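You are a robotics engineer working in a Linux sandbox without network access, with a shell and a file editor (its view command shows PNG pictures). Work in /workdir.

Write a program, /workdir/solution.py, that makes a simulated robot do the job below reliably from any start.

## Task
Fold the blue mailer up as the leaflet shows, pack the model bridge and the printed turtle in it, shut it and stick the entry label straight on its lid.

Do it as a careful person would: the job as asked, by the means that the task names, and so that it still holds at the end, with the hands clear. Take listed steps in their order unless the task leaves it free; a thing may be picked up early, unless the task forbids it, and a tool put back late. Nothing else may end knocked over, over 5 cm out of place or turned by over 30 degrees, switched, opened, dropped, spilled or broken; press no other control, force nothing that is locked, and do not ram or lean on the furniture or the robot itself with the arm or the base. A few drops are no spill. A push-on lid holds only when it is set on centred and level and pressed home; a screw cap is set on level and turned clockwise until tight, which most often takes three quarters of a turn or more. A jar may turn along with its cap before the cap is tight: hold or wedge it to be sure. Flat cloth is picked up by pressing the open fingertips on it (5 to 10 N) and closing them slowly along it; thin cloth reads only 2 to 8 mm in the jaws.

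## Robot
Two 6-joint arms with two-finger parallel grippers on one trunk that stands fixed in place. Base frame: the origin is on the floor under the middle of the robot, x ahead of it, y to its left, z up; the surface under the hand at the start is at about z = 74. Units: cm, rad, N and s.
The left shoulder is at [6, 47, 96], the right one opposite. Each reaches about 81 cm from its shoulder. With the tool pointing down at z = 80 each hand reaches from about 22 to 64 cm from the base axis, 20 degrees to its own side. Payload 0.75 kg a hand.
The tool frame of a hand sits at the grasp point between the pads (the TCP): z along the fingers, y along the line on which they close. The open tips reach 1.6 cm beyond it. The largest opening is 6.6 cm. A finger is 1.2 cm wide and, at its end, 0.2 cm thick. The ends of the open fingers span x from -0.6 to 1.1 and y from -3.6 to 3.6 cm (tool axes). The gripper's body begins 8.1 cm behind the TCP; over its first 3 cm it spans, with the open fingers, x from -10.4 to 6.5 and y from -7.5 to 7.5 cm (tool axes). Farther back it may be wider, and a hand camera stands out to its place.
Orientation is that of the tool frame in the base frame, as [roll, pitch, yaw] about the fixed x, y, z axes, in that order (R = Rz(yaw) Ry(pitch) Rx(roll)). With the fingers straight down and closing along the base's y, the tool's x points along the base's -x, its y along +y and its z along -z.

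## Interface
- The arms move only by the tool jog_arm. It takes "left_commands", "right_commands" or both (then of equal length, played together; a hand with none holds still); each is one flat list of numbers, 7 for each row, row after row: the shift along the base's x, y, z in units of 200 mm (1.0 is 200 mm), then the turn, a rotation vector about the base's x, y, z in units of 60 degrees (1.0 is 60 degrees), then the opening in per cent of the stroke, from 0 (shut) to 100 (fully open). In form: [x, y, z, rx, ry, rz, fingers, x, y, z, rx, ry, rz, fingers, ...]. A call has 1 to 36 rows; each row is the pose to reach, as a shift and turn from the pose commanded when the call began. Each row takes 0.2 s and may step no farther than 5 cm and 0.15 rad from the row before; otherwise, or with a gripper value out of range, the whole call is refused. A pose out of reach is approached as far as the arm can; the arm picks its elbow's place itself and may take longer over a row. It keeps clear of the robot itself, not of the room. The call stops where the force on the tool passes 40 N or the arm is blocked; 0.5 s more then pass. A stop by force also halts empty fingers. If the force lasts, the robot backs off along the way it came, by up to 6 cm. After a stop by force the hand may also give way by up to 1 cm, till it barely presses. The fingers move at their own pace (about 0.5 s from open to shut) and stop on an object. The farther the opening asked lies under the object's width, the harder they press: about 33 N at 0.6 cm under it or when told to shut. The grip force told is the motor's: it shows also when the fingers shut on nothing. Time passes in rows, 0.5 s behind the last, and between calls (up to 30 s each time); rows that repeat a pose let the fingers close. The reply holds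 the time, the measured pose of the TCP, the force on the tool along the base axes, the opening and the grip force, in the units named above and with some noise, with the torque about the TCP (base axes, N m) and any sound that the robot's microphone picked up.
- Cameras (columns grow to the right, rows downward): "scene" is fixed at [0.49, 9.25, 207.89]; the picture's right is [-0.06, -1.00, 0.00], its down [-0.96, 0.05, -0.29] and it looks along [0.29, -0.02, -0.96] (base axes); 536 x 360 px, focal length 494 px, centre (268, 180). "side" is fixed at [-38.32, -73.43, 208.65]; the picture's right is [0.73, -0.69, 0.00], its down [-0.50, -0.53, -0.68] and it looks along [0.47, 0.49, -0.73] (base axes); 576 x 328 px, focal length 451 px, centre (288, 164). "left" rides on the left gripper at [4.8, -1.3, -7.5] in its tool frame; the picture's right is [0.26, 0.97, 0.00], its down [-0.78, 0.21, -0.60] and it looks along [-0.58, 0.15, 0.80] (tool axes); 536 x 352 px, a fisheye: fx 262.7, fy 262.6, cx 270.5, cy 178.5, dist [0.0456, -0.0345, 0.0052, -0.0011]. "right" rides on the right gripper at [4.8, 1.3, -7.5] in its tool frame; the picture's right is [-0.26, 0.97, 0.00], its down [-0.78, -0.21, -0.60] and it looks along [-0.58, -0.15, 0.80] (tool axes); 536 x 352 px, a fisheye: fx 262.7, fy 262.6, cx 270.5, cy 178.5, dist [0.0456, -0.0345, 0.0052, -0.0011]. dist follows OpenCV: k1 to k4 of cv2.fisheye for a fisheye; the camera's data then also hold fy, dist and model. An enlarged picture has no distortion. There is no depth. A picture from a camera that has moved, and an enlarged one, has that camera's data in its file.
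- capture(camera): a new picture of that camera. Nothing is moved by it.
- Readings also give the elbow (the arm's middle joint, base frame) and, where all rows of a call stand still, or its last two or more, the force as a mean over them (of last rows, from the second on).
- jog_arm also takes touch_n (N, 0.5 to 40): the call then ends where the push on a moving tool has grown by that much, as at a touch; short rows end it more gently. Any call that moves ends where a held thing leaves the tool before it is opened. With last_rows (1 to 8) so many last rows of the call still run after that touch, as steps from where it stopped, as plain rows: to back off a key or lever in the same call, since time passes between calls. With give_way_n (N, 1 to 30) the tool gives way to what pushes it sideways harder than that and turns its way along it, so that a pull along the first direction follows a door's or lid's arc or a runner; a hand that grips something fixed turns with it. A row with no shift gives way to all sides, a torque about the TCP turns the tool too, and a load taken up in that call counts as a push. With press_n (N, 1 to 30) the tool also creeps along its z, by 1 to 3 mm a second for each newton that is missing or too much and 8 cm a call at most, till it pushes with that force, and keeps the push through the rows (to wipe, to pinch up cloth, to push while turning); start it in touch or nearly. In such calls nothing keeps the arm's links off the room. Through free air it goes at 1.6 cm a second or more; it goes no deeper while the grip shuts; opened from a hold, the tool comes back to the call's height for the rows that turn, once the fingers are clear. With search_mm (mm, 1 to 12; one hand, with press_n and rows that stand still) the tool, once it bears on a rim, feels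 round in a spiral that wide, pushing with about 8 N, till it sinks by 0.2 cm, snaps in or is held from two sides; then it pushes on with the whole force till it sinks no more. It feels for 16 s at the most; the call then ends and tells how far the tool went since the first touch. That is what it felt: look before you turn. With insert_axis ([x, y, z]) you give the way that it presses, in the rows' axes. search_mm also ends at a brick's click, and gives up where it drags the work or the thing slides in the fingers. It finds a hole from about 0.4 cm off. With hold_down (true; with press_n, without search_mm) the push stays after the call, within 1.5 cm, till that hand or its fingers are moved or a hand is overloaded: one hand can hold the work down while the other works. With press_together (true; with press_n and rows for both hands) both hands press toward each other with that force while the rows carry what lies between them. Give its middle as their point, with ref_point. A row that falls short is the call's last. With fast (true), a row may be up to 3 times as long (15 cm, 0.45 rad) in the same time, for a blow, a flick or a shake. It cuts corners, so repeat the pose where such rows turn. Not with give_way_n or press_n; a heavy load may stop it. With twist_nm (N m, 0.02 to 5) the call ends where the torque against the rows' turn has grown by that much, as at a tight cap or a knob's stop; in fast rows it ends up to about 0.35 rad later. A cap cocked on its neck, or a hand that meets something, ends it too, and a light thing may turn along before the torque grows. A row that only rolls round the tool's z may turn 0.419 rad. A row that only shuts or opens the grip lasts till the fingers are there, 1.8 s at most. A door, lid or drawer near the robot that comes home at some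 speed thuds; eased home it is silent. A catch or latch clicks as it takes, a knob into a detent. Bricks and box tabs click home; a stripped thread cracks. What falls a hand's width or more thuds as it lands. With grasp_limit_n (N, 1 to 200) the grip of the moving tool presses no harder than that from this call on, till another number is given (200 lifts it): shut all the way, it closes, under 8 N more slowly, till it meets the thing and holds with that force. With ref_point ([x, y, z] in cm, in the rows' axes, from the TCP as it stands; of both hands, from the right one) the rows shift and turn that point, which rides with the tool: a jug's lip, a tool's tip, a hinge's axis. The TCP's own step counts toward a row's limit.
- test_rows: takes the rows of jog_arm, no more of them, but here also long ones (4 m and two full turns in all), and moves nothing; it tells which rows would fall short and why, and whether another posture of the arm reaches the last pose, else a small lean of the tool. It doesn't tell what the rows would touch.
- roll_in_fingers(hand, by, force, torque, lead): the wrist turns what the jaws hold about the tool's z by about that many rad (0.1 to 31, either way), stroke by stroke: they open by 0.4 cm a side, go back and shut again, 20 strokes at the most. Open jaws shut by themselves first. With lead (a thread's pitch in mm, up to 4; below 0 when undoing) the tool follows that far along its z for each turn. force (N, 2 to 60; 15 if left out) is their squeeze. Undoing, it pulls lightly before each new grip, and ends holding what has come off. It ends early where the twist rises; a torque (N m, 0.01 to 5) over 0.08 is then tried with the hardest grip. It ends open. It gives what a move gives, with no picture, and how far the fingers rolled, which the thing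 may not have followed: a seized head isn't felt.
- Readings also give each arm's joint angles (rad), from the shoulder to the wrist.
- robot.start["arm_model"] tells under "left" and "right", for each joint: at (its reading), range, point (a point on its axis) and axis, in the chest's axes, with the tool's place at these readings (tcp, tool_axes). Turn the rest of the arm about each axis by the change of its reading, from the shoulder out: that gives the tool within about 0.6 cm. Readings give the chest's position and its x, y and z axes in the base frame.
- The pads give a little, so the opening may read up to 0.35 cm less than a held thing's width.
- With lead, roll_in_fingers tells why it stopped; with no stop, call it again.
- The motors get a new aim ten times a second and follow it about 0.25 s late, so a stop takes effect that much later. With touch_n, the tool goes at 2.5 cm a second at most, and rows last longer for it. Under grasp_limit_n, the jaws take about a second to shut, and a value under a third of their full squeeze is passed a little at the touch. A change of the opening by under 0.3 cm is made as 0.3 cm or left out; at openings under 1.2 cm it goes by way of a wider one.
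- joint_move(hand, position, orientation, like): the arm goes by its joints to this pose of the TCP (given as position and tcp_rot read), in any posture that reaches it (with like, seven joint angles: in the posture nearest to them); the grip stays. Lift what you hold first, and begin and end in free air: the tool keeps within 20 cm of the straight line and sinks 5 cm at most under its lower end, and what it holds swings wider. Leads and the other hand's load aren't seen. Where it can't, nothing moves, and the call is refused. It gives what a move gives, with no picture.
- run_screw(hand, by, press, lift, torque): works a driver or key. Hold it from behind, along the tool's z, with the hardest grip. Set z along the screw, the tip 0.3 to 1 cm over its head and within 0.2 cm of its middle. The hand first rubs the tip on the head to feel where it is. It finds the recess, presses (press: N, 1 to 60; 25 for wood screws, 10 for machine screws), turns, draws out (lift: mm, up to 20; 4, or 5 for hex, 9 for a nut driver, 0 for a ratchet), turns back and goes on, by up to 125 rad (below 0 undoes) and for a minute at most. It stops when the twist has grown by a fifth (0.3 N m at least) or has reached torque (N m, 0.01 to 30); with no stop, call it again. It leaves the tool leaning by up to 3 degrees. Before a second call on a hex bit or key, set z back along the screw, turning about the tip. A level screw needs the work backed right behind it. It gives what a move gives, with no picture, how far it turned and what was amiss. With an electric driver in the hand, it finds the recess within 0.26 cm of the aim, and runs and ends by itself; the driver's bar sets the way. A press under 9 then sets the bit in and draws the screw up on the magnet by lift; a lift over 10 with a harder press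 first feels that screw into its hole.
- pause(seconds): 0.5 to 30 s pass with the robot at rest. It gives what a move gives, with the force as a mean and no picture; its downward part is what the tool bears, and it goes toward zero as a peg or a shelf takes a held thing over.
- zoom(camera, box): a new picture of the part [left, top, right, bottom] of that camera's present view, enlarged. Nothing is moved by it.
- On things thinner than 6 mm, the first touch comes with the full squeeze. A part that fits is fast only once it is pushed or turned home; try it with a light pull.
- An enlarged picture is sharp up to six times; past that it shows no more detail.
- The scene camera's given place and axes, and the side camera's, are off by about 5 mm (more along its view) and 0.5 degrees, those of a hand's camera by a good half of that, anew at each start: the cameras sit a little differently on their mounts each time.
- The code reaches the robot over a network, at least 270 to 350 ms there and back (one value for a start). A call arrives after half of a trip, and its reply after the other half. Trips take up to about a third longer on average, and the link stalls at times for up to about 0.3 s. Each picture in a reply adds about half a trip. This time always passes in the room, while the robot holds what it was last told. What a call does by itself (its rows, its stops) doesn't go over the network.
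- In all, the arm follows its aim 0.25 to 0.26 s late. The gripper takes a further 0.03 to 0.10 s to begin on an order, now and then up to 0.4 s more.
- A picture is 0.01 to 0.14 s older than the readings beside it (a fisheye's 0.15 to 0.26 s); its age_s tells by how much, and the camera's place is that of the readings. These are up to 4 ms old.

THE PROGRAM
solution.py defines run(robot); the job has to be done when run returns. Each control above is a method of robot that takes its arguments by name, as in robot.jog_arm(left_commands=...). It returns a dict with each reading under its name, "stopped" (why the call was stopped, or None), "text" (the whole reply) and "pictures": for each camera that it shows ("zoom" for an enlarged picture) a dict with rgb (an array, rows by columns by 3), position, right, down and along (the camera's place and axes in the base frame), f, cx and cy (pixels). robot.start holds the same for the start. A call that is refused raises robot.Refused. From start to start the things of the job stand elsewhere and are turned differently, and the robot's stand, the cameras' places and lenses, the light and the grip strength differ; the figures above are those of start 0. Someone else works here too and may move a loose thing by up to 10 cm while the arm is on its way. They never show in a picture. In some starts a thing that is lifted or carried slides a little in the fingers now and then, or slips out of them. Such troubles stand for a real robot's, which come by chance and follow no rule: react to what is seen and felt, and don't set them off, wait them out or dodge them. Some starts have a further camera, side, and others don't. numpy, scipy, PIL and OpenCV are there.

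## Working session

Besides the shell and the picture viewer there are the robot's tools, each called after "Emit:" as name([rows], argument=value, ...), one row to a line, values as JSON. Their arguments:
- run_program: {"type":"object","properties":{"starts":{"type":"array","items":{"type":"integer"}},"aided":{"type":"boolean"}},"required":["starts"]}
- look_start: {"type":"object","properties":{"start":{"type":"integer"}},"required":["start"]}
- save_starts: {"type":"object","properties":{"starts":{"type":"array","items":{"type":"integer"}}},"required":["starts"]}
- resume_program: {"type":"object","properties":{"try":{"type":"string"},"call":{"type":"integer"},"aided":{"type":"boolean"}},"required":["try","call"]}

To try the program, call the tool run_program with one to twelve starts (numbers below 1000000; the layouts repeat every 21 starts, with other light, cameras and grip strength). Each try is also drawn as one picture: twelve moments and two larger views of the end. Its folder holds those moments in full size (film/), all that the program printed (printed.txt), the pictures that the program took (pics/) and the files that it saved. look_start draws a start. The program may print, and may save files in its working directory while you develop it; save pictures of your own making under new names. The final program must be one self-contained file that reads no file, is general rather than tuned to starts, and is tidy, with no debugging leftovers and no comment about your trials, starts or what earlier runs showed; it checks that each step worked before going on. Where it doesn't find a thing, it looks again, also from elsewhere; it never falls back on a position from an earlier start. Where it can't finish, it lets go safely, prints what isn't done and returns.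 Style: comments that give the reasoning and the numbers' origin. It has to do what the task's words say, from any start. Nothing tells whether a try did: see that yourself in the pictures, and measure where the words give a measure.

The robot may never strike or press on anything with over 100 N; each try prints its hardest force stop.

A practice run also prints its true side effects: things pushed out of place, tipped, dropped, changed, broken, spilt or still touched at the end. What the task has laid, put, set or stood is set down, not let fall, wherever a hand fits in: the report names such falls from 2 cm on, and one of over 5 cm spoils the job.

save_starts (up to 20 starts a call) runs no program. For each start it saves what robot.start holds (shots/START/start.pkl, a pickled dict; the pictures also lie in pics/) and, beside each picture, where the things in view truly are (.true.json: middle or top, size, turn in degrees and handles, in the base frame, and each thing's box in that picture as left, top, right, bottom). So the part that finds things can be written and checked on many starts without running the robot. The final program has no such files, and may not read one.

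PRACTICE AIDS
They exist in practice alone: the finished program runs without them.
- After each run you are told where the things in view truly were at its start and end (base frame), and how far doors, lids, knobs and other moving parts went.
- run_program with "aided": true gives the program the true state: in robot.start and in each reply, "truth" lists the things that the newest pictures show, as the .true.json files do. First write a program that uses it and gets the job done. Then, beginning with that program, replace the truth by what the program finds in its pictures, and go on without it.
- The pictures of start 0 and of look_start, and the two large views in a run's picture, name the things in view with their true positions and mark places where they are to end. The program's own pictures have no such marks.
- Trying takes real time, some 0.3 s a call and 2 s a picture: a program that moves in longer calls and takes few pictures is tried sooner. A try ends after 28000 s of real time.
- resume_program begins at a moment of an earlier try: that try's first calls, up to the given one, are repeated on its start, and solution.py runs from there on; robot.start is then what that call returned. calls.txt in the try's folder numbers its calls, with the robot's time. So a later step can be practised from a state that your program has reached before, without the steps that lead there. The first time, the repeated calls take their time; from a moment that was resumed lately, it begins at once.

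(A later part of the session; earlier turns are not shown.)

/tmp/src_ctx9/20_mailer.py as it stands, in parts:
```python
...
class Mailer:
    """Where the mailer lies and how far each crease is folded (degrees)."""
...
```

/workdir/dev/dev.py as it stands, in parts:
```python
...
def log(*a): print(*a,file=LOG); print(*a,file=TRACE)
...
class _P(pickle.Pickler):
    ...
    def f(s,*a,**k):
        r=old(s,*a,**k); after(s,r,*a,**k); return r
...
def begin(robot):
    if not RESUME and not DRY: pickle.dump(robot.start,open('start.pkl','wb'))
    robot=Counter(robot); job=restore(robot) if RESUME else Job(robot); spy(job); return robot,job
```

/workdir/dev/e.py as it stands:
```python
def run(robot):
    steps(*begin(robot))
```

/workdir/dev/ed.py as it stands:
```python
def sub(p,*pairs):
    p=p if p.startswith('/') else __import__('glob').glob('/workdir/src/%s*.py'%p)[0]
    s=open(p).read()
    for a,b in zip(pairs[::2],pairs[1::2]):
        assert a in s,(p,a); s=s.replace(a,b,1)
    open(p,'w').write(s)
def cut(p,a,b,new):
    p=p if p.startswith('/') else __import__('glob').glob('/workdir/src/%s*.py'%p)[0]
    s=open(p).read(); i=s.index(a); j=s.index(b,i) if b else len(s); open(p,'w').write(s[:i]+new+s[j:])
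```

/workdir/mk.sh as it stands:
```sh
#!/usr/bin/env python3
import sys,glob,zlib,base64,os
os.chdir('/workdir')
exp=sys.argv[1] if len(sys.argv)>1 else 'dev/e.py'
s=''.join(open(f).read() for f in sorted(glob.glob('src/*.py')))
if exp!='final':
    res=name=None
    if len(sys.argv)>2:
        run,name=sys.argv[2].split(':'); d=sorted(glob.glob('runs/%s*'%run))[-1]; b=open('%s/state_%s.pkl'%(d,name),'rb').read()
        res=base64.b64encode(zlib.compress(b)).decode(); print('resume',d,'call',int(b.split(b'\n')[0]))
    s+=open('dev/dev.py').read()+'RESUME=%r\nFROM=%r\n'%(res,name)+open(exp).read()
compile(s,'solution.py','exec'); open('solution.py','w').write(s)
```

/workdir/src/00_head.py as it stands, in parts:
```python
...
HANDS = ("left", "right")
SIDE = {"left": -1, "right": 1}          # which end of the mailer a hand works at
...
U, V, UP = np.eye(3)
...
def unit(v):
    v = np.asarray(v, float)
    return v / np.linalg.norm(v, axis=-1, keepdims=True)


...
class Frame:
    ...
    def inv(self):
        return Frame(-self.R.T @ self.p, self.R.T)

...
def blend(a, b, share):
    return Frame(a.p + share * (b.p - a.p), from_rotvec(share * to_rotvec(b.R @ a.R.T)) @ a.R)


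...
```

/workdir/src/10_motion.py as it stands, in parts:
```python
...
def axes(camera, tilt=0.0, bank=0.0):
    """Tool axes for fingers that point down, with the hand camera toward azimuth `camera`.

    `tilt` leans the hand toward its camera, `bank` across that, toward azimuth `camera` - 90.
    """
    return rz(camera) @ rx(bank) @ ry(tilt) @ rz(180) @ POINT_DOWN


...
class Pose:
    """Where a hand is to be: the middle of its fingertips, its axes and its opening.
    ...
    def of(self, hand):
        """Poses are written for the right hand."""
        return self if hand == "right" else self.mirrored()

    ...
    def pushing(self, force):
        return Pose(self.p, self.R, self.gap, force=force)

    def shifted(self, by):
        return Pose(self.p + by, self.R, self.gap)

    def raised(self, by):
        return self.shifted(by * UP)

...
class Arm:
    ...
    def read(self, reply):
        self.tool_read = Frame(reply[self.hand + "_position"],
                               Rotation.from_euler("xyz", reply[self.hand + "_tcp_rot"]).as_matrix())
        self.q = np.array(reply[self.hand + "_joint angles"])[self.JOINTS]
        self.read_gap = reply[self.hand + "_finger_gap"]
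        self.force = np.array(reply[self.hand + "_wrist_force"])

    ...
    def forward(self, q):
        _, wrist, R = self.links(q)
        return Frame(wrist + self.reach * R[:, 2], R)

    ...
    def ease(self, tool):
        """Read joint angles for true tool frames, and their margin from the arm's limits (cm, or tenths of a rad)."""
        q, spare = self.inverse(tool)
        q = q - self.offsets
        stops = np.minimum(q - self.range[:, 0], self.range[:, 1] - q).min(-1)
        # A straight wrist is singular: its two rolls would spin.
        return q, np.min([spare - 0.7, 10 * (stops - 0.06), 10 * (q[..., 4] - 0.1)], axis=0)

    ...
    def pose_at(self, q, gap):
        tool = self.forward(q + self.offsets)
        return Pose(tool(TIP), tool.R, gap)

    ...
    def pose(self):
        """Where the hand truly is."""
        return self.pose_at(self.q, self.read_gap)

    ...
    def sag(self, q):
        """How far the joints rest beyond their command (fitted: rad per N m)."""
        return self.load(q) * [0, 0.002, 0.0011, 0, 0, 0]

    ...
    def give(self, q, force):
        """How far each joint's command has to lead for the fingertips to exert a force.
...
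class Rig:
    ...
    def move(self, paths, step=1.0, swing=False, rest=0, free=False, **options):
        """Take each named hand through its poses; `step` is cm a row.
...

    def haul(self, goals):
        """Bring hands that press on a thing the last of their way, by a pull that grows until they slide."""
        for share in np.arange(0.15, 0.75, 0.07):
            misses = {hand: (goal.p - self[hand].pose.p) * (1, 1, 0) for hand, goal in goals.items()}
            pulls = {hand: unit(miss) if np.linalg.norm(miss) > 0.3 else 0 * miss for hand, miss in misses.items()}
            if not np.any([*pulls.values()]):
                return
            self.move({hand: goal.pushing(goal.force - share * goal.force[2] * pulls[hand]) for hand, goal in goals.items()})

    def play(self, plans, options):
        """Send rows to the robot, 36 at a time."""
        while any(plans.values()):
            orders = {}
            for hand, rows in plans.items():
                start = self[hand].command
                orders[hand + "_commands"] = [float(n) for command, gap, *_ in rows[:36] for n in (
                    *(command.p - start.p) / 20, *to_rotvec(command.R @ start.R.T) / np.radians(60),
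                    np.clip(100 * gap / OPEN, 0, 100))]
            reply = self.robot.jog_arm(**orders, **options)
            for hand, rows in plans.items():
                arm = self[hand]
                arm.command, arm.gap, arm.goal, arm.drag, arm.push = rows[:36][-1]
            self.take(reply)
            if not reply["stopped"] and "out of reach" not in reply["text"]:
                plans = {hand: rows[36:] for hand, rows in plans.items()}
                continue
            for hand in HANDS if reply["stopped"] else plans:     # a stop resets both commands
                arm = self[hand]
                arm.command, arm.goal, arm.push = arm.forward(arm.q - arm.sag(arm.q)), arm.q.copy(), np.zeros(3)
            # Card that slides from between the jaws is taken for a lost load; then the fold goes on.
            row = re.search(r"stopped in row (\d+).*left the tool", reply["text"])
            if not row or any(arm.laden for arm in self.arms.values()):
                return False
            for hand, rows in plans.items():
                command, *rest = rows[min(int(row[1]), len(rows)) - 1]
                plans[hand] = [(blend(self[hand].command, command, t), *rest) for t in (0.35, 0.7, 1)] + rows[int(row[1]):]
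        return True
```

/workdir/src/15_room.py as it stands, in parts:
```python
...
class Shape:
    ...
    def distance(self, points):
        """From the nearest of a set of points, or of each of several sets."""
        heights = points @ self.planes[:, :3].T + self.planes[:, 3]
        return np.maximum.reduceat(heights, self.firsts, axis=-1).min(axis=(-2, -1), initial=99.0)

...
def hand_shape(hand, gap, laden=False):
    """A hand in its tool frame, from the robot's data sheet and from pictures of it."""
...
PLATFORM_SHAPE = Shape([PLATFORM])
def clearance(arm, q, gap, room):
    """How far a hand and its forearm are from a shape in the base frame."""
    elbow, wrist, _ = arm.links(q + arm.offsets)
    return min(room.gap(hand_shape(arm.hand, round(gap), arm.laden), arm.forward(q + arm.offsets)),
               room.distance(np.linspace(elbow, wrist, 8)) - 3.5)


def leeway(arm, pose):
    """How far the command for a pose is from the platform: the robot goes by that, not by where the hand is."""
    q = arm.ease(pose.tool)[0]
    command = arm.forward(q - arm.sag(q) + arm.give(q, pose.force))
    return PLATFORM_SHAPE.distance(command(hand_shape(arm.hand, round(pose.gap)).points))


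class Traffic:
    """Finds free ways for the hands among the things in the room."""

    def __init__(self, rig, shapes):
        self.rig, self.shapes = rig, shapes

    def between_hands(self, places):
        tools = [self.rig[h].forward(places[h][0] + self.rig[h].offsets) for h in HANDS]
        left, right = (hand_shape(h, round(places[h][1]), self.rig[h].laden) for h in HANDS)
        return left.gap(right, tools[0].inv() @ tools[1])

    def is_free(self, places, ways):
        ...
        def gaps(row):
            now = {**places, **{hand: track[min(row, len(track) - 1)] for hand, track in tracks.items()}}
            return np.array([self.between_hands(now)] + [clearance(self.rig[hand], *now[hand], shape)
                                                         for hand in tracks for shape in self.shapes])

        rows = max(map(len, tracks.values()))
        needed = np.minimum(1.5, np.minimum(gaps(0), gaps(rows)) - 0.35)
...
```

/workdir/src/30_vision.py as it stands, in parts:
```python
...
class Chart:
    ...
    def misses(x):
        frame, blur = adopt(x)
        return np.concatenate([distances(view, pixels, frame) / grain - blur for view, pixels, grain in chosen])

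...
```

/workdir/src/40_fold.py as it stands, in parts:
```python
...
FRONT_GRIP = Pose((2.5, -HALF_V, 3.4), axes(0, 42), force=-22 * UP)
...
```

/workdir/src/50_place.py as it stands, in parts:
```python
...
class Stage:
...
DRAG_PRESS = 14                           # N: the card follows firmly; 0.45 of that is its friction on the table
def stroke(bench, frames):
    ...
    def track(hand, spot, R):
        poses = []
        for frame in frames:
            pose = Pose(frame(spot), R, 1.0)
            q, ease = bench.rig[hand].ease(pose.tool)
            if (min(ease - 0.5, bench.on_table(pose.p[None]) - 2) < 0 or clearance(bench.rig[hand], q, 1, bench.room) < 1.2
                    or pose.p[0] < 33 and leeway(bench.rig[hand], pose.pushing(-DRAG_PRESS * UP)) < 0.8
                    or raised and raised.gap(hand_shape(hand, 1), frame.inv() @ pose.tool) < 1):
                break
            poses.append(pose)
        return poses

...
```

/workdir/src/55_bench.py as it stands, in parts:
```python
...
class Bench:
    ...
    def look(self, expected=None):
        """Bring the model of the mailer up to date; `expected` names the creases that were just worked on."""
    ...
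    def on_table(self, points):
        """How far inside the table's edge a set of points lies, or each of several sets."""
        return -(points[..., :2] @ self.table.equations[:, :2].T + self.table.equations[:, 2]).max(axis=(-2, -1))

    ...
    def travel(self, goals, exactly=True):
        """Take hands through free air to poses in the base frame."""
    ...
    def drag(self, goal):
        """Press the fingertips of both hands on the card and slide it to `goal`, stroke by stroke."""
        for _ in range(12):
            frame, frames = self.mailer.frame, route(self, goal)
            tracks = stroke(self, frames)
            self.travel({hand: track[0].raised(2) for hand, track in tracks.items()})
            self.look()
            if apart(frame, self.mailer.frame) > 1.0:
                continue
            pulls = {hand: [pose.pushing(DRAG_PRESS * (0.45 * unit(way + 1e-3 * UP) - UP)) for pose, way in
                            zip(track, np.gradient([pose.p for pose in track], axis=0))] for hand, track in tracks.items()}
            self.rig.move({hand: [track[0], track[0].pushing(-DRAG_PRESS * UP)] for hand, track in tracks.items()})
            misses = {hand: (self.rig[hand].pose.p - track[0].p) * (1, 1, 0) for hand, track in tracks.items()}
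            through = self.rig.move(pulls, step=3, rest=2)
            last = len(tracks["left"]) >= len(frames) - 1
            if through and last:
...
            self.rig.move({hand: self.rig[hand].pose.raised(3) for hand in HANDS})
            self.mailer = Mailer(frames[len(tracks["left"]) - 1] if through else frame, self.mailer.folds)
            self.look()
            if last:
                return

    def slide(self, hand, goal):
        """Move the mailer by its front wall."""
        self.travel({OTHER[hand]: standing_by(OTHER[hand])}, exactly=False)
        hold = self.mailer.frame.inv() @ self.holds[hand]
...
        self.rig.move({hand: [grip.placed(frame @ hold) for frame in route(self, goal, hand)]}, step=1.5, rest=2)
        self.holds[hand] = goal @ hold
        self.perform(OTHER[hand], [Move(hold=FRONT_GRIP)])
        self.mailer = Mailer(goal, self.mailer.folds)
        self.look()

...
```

```bash
cd /workdir && cat > tr.sh <<'EOF'
#!/bin/bash
awk -v a=$2 -v b=$3 '$2>=a && $2<=b' /workdir/runs/$1/trace.txt | sed 's/  */ /g; s/\[ /[/g; s/ \]/]/g; s/\. / /g; s/\.\]/]/g; s/perform/p/; s/-0\([] ]\)/0\1/g' | cut -c1-170
EOF
chmod +x tr.sh; ./tr.sh 077_start1 76 134 | grep -v travel
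```

```text
 l 76 (41.9 13.6 -31) a0.98 e(-0.1 -0.1 1)
 l 81 (42.0 13.6 -30) a0.98 e(-0.0 -0.1 1)
 m 82 drag l [-5.1 22.8 0.5] e[0 0 0.1] F[-1 0 16] g0.9 | r [4.9 -7.5 0.5] e[0.1 0 0.1] F[-1 -6 16] g1.0
 !! 83 right hand out of reach, approached as far as the arm can: row 23 (row 23: the arm would meet the robot's body; short by 0.9 cm an
 m 83 drag l [10.8 13.8 0.5] e[0 0 0] F[-10 5 16] g0.9 | r [-13 -9.9 0.5] e[0 0 0] F[1 -5 11] g1.0
 m 84 drag l [10.8 13.8 3.5] e[-0.5 -3.3 -2] F[12 1 -4] g0.9 | r [-13 -9.9 3.5] e[-0.8 -0.8 -1.8] F[-1 13 -4] g1.0
 l 91 (36.6 10.2 -75) a0.97 e(0.2 -0.2 0)
 l 99 (36.3 8.8 -62) a0.95 e(0.2 -0.0 -1)
 l 106 (36.2 8.8 -61) a0.98 e(0.1 -0.2 -0)
 m 107 drag l [-17.8 2.9 0.5] e[0.1 0.1 0] F[3 0 7] g0.9 | r [11.7 -2.5 0.5] e[0 -0.3 0.1] F[2 -5 11] g1.0
 !! 108 stopped in row 13 (left hand): FORCE at 48 N 
 m 108 drag l [-20.9 9.6 0.3] e[0 0 0] F[0 1 6] g0.4 | r [3.7 -7.2 0.5] e[0 0 0] F[-7 9 5] g1.0
 m 109 drag l [-20.9 9.6 3.3] e[0.1 0 -0.1] F[1 1 -5] g0.6 | r [3.7 -7.2 3.5] e[0.3 0 -0.3] F[-1 2 -4] g1.0
 l 116 (31.8 14.0 -76) a0.98 e(0.1 -0.2 1)
 l 123 (31.8 14.0 -76) a0.98 e(0.1 -0.2 1)
 m 124 drag l [-18 2.5 0.5] e[-0.1 -0.1 0] F[-3 -3 18] g0.9 | r [17.9 2.5 0.5] e[0.1 -0.2 0.1] F[5 -5 22] g1.0
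 m 125 drag l [-13.7 15.6 0.5] e[-0.3 0 0] F[-8 -9 17] g1.0 | r [13.4 -7.9 0.5] e[-0.4 -0.6 0.2] F[-1 6 6] g1.0
 m 126 haul l [-13.8 15.6 0.5] e[-0.2 0.2 0.1] F[1 6 8] g0.9 | r [13.6 -8 0.5] e[-0.6 -0.5 0.2] F[-8 3 6] g1.0
 m 127 haul l [-13.8 15.6 0.5] e[-0.2 0.1 0] F[1 5 7] g0.9 | r [13.6 -8 0.5] e[-0.5 -0.5 0.2] F[-8 2 6] g1.0
 m 128 haul l [-13.8 15.6 0.5] e[-0.2 0.1 0] F[1 4 8] g0.9 | r [13.6 -8 0.5] e[-0.5 -0.4 0.1] F[-9 3 5] g1.0
 m 129 haul l [-13.8 15.6 0.5] e[-0.2 0.1 0] F[2 5 8] g0.9 | r [13.6 -8 0.5] e[-0.3 -0.3 0.1] F[-9 1 6] g1.0
 m 130 haul l [-13.8 15.6 0.5] e[-0.2 0.1 0] F[2 5 8] g0.9 | r [13.6 -8 0.5] e[-0.1 0 0.2] F[-7 1 5] g1.0
 m 131 drag l [-14 15.6 3.5] e[0 -0.2 -0.1] F[3 5 -5] g0.9 | r [13.5 -8 3.7] e[-0.1 0 0] F[1 0 -5] g1.0
 l 134 (34.3 15.6 -108) a0.98 e(0.2 -0.1 0)
 drag 134 (33.0 16.5 -120) got (34.3 15.6 -108)
```

```bash
cd /workdir && cat > /tmp/e1.py <<'EOF'
exec(open('/workdir/dev/ed.py').read())
cut('10','    def haul(','    def play(','')
sub('55','''            misses = {hand: (self.rig[hand].pose.p - track[0].p) * (1, 1, 0) for hand, track in tracks.items()}
''','','''            last = len(tracks["left"]) >= len(frames) - 1
            if through and last:
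                self.rig.haul({hand: track[-1].shifted(misses[hand]).pushing(-DRAG_PRESS * UP) for hand, track in tracks.items()})
''','','            if last:\n','            if len(tracks["left"]) >= len(frames) - 1:\n',
'''        grip = FRONT_GRIP.pushing(-2 * UP).of(hand)
''','''        grip = FRONT_GRIP.raised(0.25).of(hand)       # only a press that begins with a way down overcomes the joints' friction
''')
cut('15','def leeway','class Traffic','''def leeway(arm, pose):
    """How far the command for a pose is from the platform: the robot goes by that, not by where the hand is."""
    if pose.p[0] > 42:
        return 9.0
    q = arm.ease(pose.tool)[0]
    command = arm.forward(q - arm.sag(q) + arm.give(q, pose.force))
    return PLATFORM_SHAPE.distance(command(hand_shape(arm.hand, round(pose.gap)).points))


''')
sub('15','''            return np.array([self.between_hands(now)] + [clearance(self.rig[hand], *now[hand], shape)
                                                         for hand in tracks for shape in self.shapes])
''','''            return np.array([self.between_hands(now)]
                            + [clearance(self.rig[hand], *now[hand], shape) for hand in tracks for shape in self.shapes]
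                            + [leeway(self.rig[hand], self.rig[hand].pose_at(*now[hand])) for hand in tracks])
''')
sub('50','pose.p[0] < 33 and leeway','leeway')
EOF
python3 /tmp/e1.py; cat > dev/x.py <<'EOF'
def run(robot):
    robot,job=begin(robot); s=job
    def go(d,tilt=20,N=14,gap=1.0,ff=.45,n=10,az=90):
        F=s.mailer.frame; G=on_table(F.p[0]+d[0],F.p[1]+d[1],F.yaw+d[2]); fr=[blend(F,G,t) for t in np.linspace(0,1,n+1)]
        tr={h:[Pose(f((18*SIDE[h],0,.5)),axes(-az*SIDE[h],tilt),gap) for f in fr] for h in HANDS}
        s.travel({h:t[0].raised(2) for h,t in tr.items()})
        s.rig.move({h:[t[0],t[0].pushing(-N*UP)] for h,t in tr.items()}); p0={h:s.rig[h].pose.p for h in HANDS}; f0=[s.rig[h].force[2] for h in HANDS]
        s.rig.move({h:[p.pushing(N*(ff*unit(w)-UP)) for p,w in zip(t,np.gradient([p.p for p in t],axis=0))] for h,t in tr.items()},step=4,rest=2); p1={h:s.rig[h].pose.p for h in HANDS}; f1=[s.rig[h].force[2] for h in HANDS]
        s.rig.move({h:s.rig[h].pose.raised(3) for h in HANDS}); s.mailer=Mailer(G); s.look(); M=s.mailer.frame
        return '%s%s'%(np.array([np.linalg.norm((M.inv()(p1[h])-F.inv()(p0[h]))[:2]) for h in HANDS]),np.array(f1,int))
    for k in({},dict(tilt=0),dict(N=8),dict(N=22),dict(ff=.15),dict(n=30),dict(tilt=-10),dict(tilt=35)):
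        log(k,*[go(d,**k) for d in((8,0,0),(-8,0,0),(0,-8,0),(0,8,0))])
EOF
./mk.sh dev/x.py 070_start12:0
```

```text
resume runs/070_start12 call 42
```

Emit:
resume_program(try="070_start12", call=42, aided=true)

```text
start 12: the program crashed; ended at 379 s after 172 calls; force stops 0; side effects: cp box right inner is still touched; cp box left inner is still touched; picture: runs/078_start12/film.png
truly, at the start (base frame, cm): blue mailer middle [38.9, 7.0, 74.1], turned -106.0 degrees; model bridge middle [53.2, 34.7, 74.9], turned 105.0 degrees; blue mailer inside top [39.3, 6.9, 74.3], turned -106.0 degrees; printed turtle middle [43.7, 44.1, 74.8], turned 39.0 degrees; entry label middle [61.0, -20.6, 81.5], turned -99.0 degrees; blue mailer left inner wall middle [43.9, 24.3, 74.1], turned to -0.0 degrees (shut 90.0, open 0.0); blue mailer left wall top middle [43.1, 21.3, 74.1], turned to -0.0 degrees (shut 90.0, open 0.0); blue mailer left front ear middle [34.8, 19.1, 74.1], turned to -0.0 degrees (shut 90.0, open 0.0); blue mailer right front ear middle [28.9, -1.0, 74.1], turned to -0.0 degrees (shut 90.0, open 0.0); blue mailer left outer wall middle [42.2, 18.2, 74.1], turned to -0.0 degrees (shut 90.0, open 0.0); blue mailer right outer wall middle [35.6, -4.2, 74.1], turned to -0.0 degrees (shut 90.0, open 0.0); blue mailer right wall top middle [34.7, -7.3, 74.1], turned to -0.0 degrees (shut 90.0, open 0.0); blue mailer right inner wall middle [33.9, -10.3, 74.1], turned to -0.0 degrees (shut 90.0, open 0.0); blue mailer front wall middle [31.7, 9.1, 74.1], turned to 0.0 degrees (shut 90.0, open 0.0); blue mailer right back ear middle [43.0, -5.1, 74.1], turned to 0.0 degrees (shut 90.0, open 0.0); blue mailer left back ear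 middle [48.9, 15.0, 74.1], turned to 0.0 degrees (shut 90.0, open 0.0)
truly, at the end (base frame, cm): blue mailer middle [46.4, 11.2, 74.2], turned -112.0 degrees; model bridge middle [53.7, 35.6, 74.9], turned 117.0 degrees; blue mailer inside top [46.8, 11.0, 74.3], turned -112.0 degrees; printed turtle middle [43.7, 44.1, 74.8], turned 39.0 degrees; entry label middle [61.0, -20.6, 81.5], turned -99.0 degrees; blue mailer right inner wall middle [39.6, -5.5, 74.1], turned to 0.1 degrees (shut 90.0, open 0.0); blue mailer left inner wall middle [53.1, 27.8, 74.1], turned to 0.1 degrees (shut 90.0, open 0.0); blue mailer left wall top middle [52.0, 25.0, 74.1], turned to -0.1 degrees (shut 90.0, open 0.0); blue mailer right wall top middle [40.8, -2.6, 74.1], turned to -0.1 degrees (shut 90.0, open 0.0); blue mailer left outer wall middle [50.8, 22.0, 74.1], turned to -0.0 degrees (shut 90.0, open 0.0); blue mailer right outer wall middle [42.0, 0.3, 74.1], turned to -0.0 degrees (shut 90.0, open 0.0); blue mailer left front ear middle [43.5, 23.6, 74.2], turned to 0.0 degrees (shut 90.0, open 0.0); blue mailer right front ear middle [35.6, 4.2, 74.2], turned to 0.0 degrees (shut 90.0, open 0.0); blue mailer left back ear middle [57.1, 18.1, 74.2], turned to 0.0 degrees (shut 90.0, open 0.0); blue mailer right back ear middle [49.3, -1.3, 74.2], turned to 0.0 degrees (shut 90.0, open 0.0); blue mailer left lid wing middle [63.8, 14.6, 74.2], turned to 0.0 degrees (shut 90.0, open 0.0)
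truly, parts that move: blue mailer left inner wall turns from 90 (shut) to 0 (open) degrees: -0 at the start, -0 to 0.1 on the way, 0.1 at the end; blue mailer left wall top turns from 90 (shut) to 0 (open) degrees: -0 at the start, -0.1 to -0 on the way, -0.1 at the end; blue mailer left front ear turns from 90 (shut) to 0 (open) degrees: -0 at the start, -0 to -0 on the way, 0 at the end; blue mailer right front ear turns from 90 (shut) to 0 (open) degrees: -0 at the start, -0 to -0 on the way, 0 at the end; blue mailer left outer wall turns from 90 (shut) to 0 (open) degrees: -0 at the start, -0 to -0 on the way, -0 at the end; blue mailer right outer wall turns from 90 (shut) to 0 (open) degrees: -0 at the start, -0 to -0 on the way, -0 at the end; blue mailer right wall top turns from 90 (shut) to 0 (open) degrees: -0 at the start, -0.1 to -0 on the way, -0.1 at the end; blue mailer right inner wall turns from 90 (shut) to 0 (open) degrees: -0 at the start, -0 to 0.1 on the way, 0.1 at the end
Traceback (most recent call last):
  File "solution.py", line 2102, in run
    log(k,*[go(d,**k) for d in((8,0,0),(-8,0,0),(0,-8,0),(0,8,0))])
            ~~^^^^^^^
  File "solution.py", line 2098, in go
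    s.rig.move({h:[p.pushing(N*(ff*unit(w)-UP)) for p,w in zip(t,np.gradient([p.p for p in t],axis=0))] for h,t in tr.items()},step=4,rest=2); p1={h:s.rig[h].pose.p for h in HANDS}; f1=[s.rig[h].force[2] for h in HANDS]
    ~~~~~~~~~~^^^^^^^^^^^^^^^^^^^^^^^^^^^^^^^^^^^^^^^^^^^^^^^^^^^^^^^^^^^^^^^^^^^^^^^^^^^^^^^^^^^^^^^^^^^^^^^^^^^^^^^^^^^^^^^^^^^^^^^^^^^^^^^
  File "solution.py", line 2035, in f
    r=old(s,*a,**k); after(s,r,*a,**k); return r
  File "solution.py", line 361, in move
    plans = {hand: self[hand].plan([poses] if isinstance(poses, Pose) else poses, step, swing)
                   ~~~~~~~~~~~~~~~^^^^^^^^^^^^^^^^^^^^^^^^^^^^^^^^^^^^^^^^^^^^^^^^^^^^^^^^^^^^
  File "solution.py", line 320, in plan
    path = self.between(q0, pose, step, swing, ramp)
  File "solution.py", line 296, in between
    q1 = self.angles_for(pose)
  File "solution.py", line 244, in angles_for
    raise OutOfReach(f"the {self.hand} arm cannot take its hand to {np.round(pose.p)}")
<run_path>.OutOfReach: the left arm cannot take its hand to [61. 28. 74.]
```

```bash
cd /workdir && cat runs/078*/log.txt | cut -c1-200
```

```text
{} [1.2 1.1][15 13] [1.8 2.3][6 5] [0.8 1.5][16  5] [1.8 0.6][ 3 15]
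{'tilt': 0} [1.2 1.7][11 10] [0.9 1.8][5 4] [0.9 1.3][11  6] [1.3 0.5][ 3 11]
{'N': 8} [1.4 1.7][9 8] [2.5 2.5][2 2] [0.9 1.9][11  2] [2.1 1.2][1 6]
{'N': 22} [1. 1.][20 19] [1.7 1.7][11 13] [0.8 1.6][21 12] [1.5 0.4][10 20]
{'ff': 0.15} [0.6 0.8][18 18] [1.7 1.9][5 5] [0.4 2.8][17  3] [1.  0.2][ 5 15]
{'n': 30} [0.9 0.9][15 14] [1.2 1.5][5 5] [0.9 1.5][16  5] [1.6 0.4][ 6 13]
```

```bash
cd /workdir; ls; wc -l src/*; cat mk.sh
```

```text
__pycache__
dev
dryall.sh
last.sh
mk.sh
mont.py
pics
runs
shots
solution.py
src
start0
tr.sh
  103 src/00_head.py
  301 src/10_motion.py
  141 src/15_room.py
   97 src/20_mailer.py
   26 src/25_things.py
  313 src/30_vision.py
  301 src/40_fold.py
   56 src/45_label.py
  144 src/50_place.py
  313 src/55_bench.py
  202 src/60_job.py
 1997 total
#!/usr/bin/env python3
import sys,glob,zlib,base64,os
os.chdir('/workdir')
exp=sys.argv[1] if len(sys.argv)>1 else 'dev/e.py'
s=''.join(open(f).read() for f in sorted(glob.glob('src/*.py')))
if exp!='final':
    res=name=None
    if len(sys.argv)>2:
        run,name=sys.argv[2].split(':'); d=sorted(glob.glob('runs/%s*'%run))[-1]; b=open('%s/state_%s.pkl'%(d,name),'rb').read()
        res=base64.b64encode(zlib.compress(b)).decode(); print('resume',d,'call',int(b.split(b'\n')[0]))
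    s+=open('dev/dev.py').read()+'RESUME=%r\nFROM=%r\n'%(res,name)+open(exp).read()
compile(s,'solution.py','exec'); open('solution.py','w').write(s)
```

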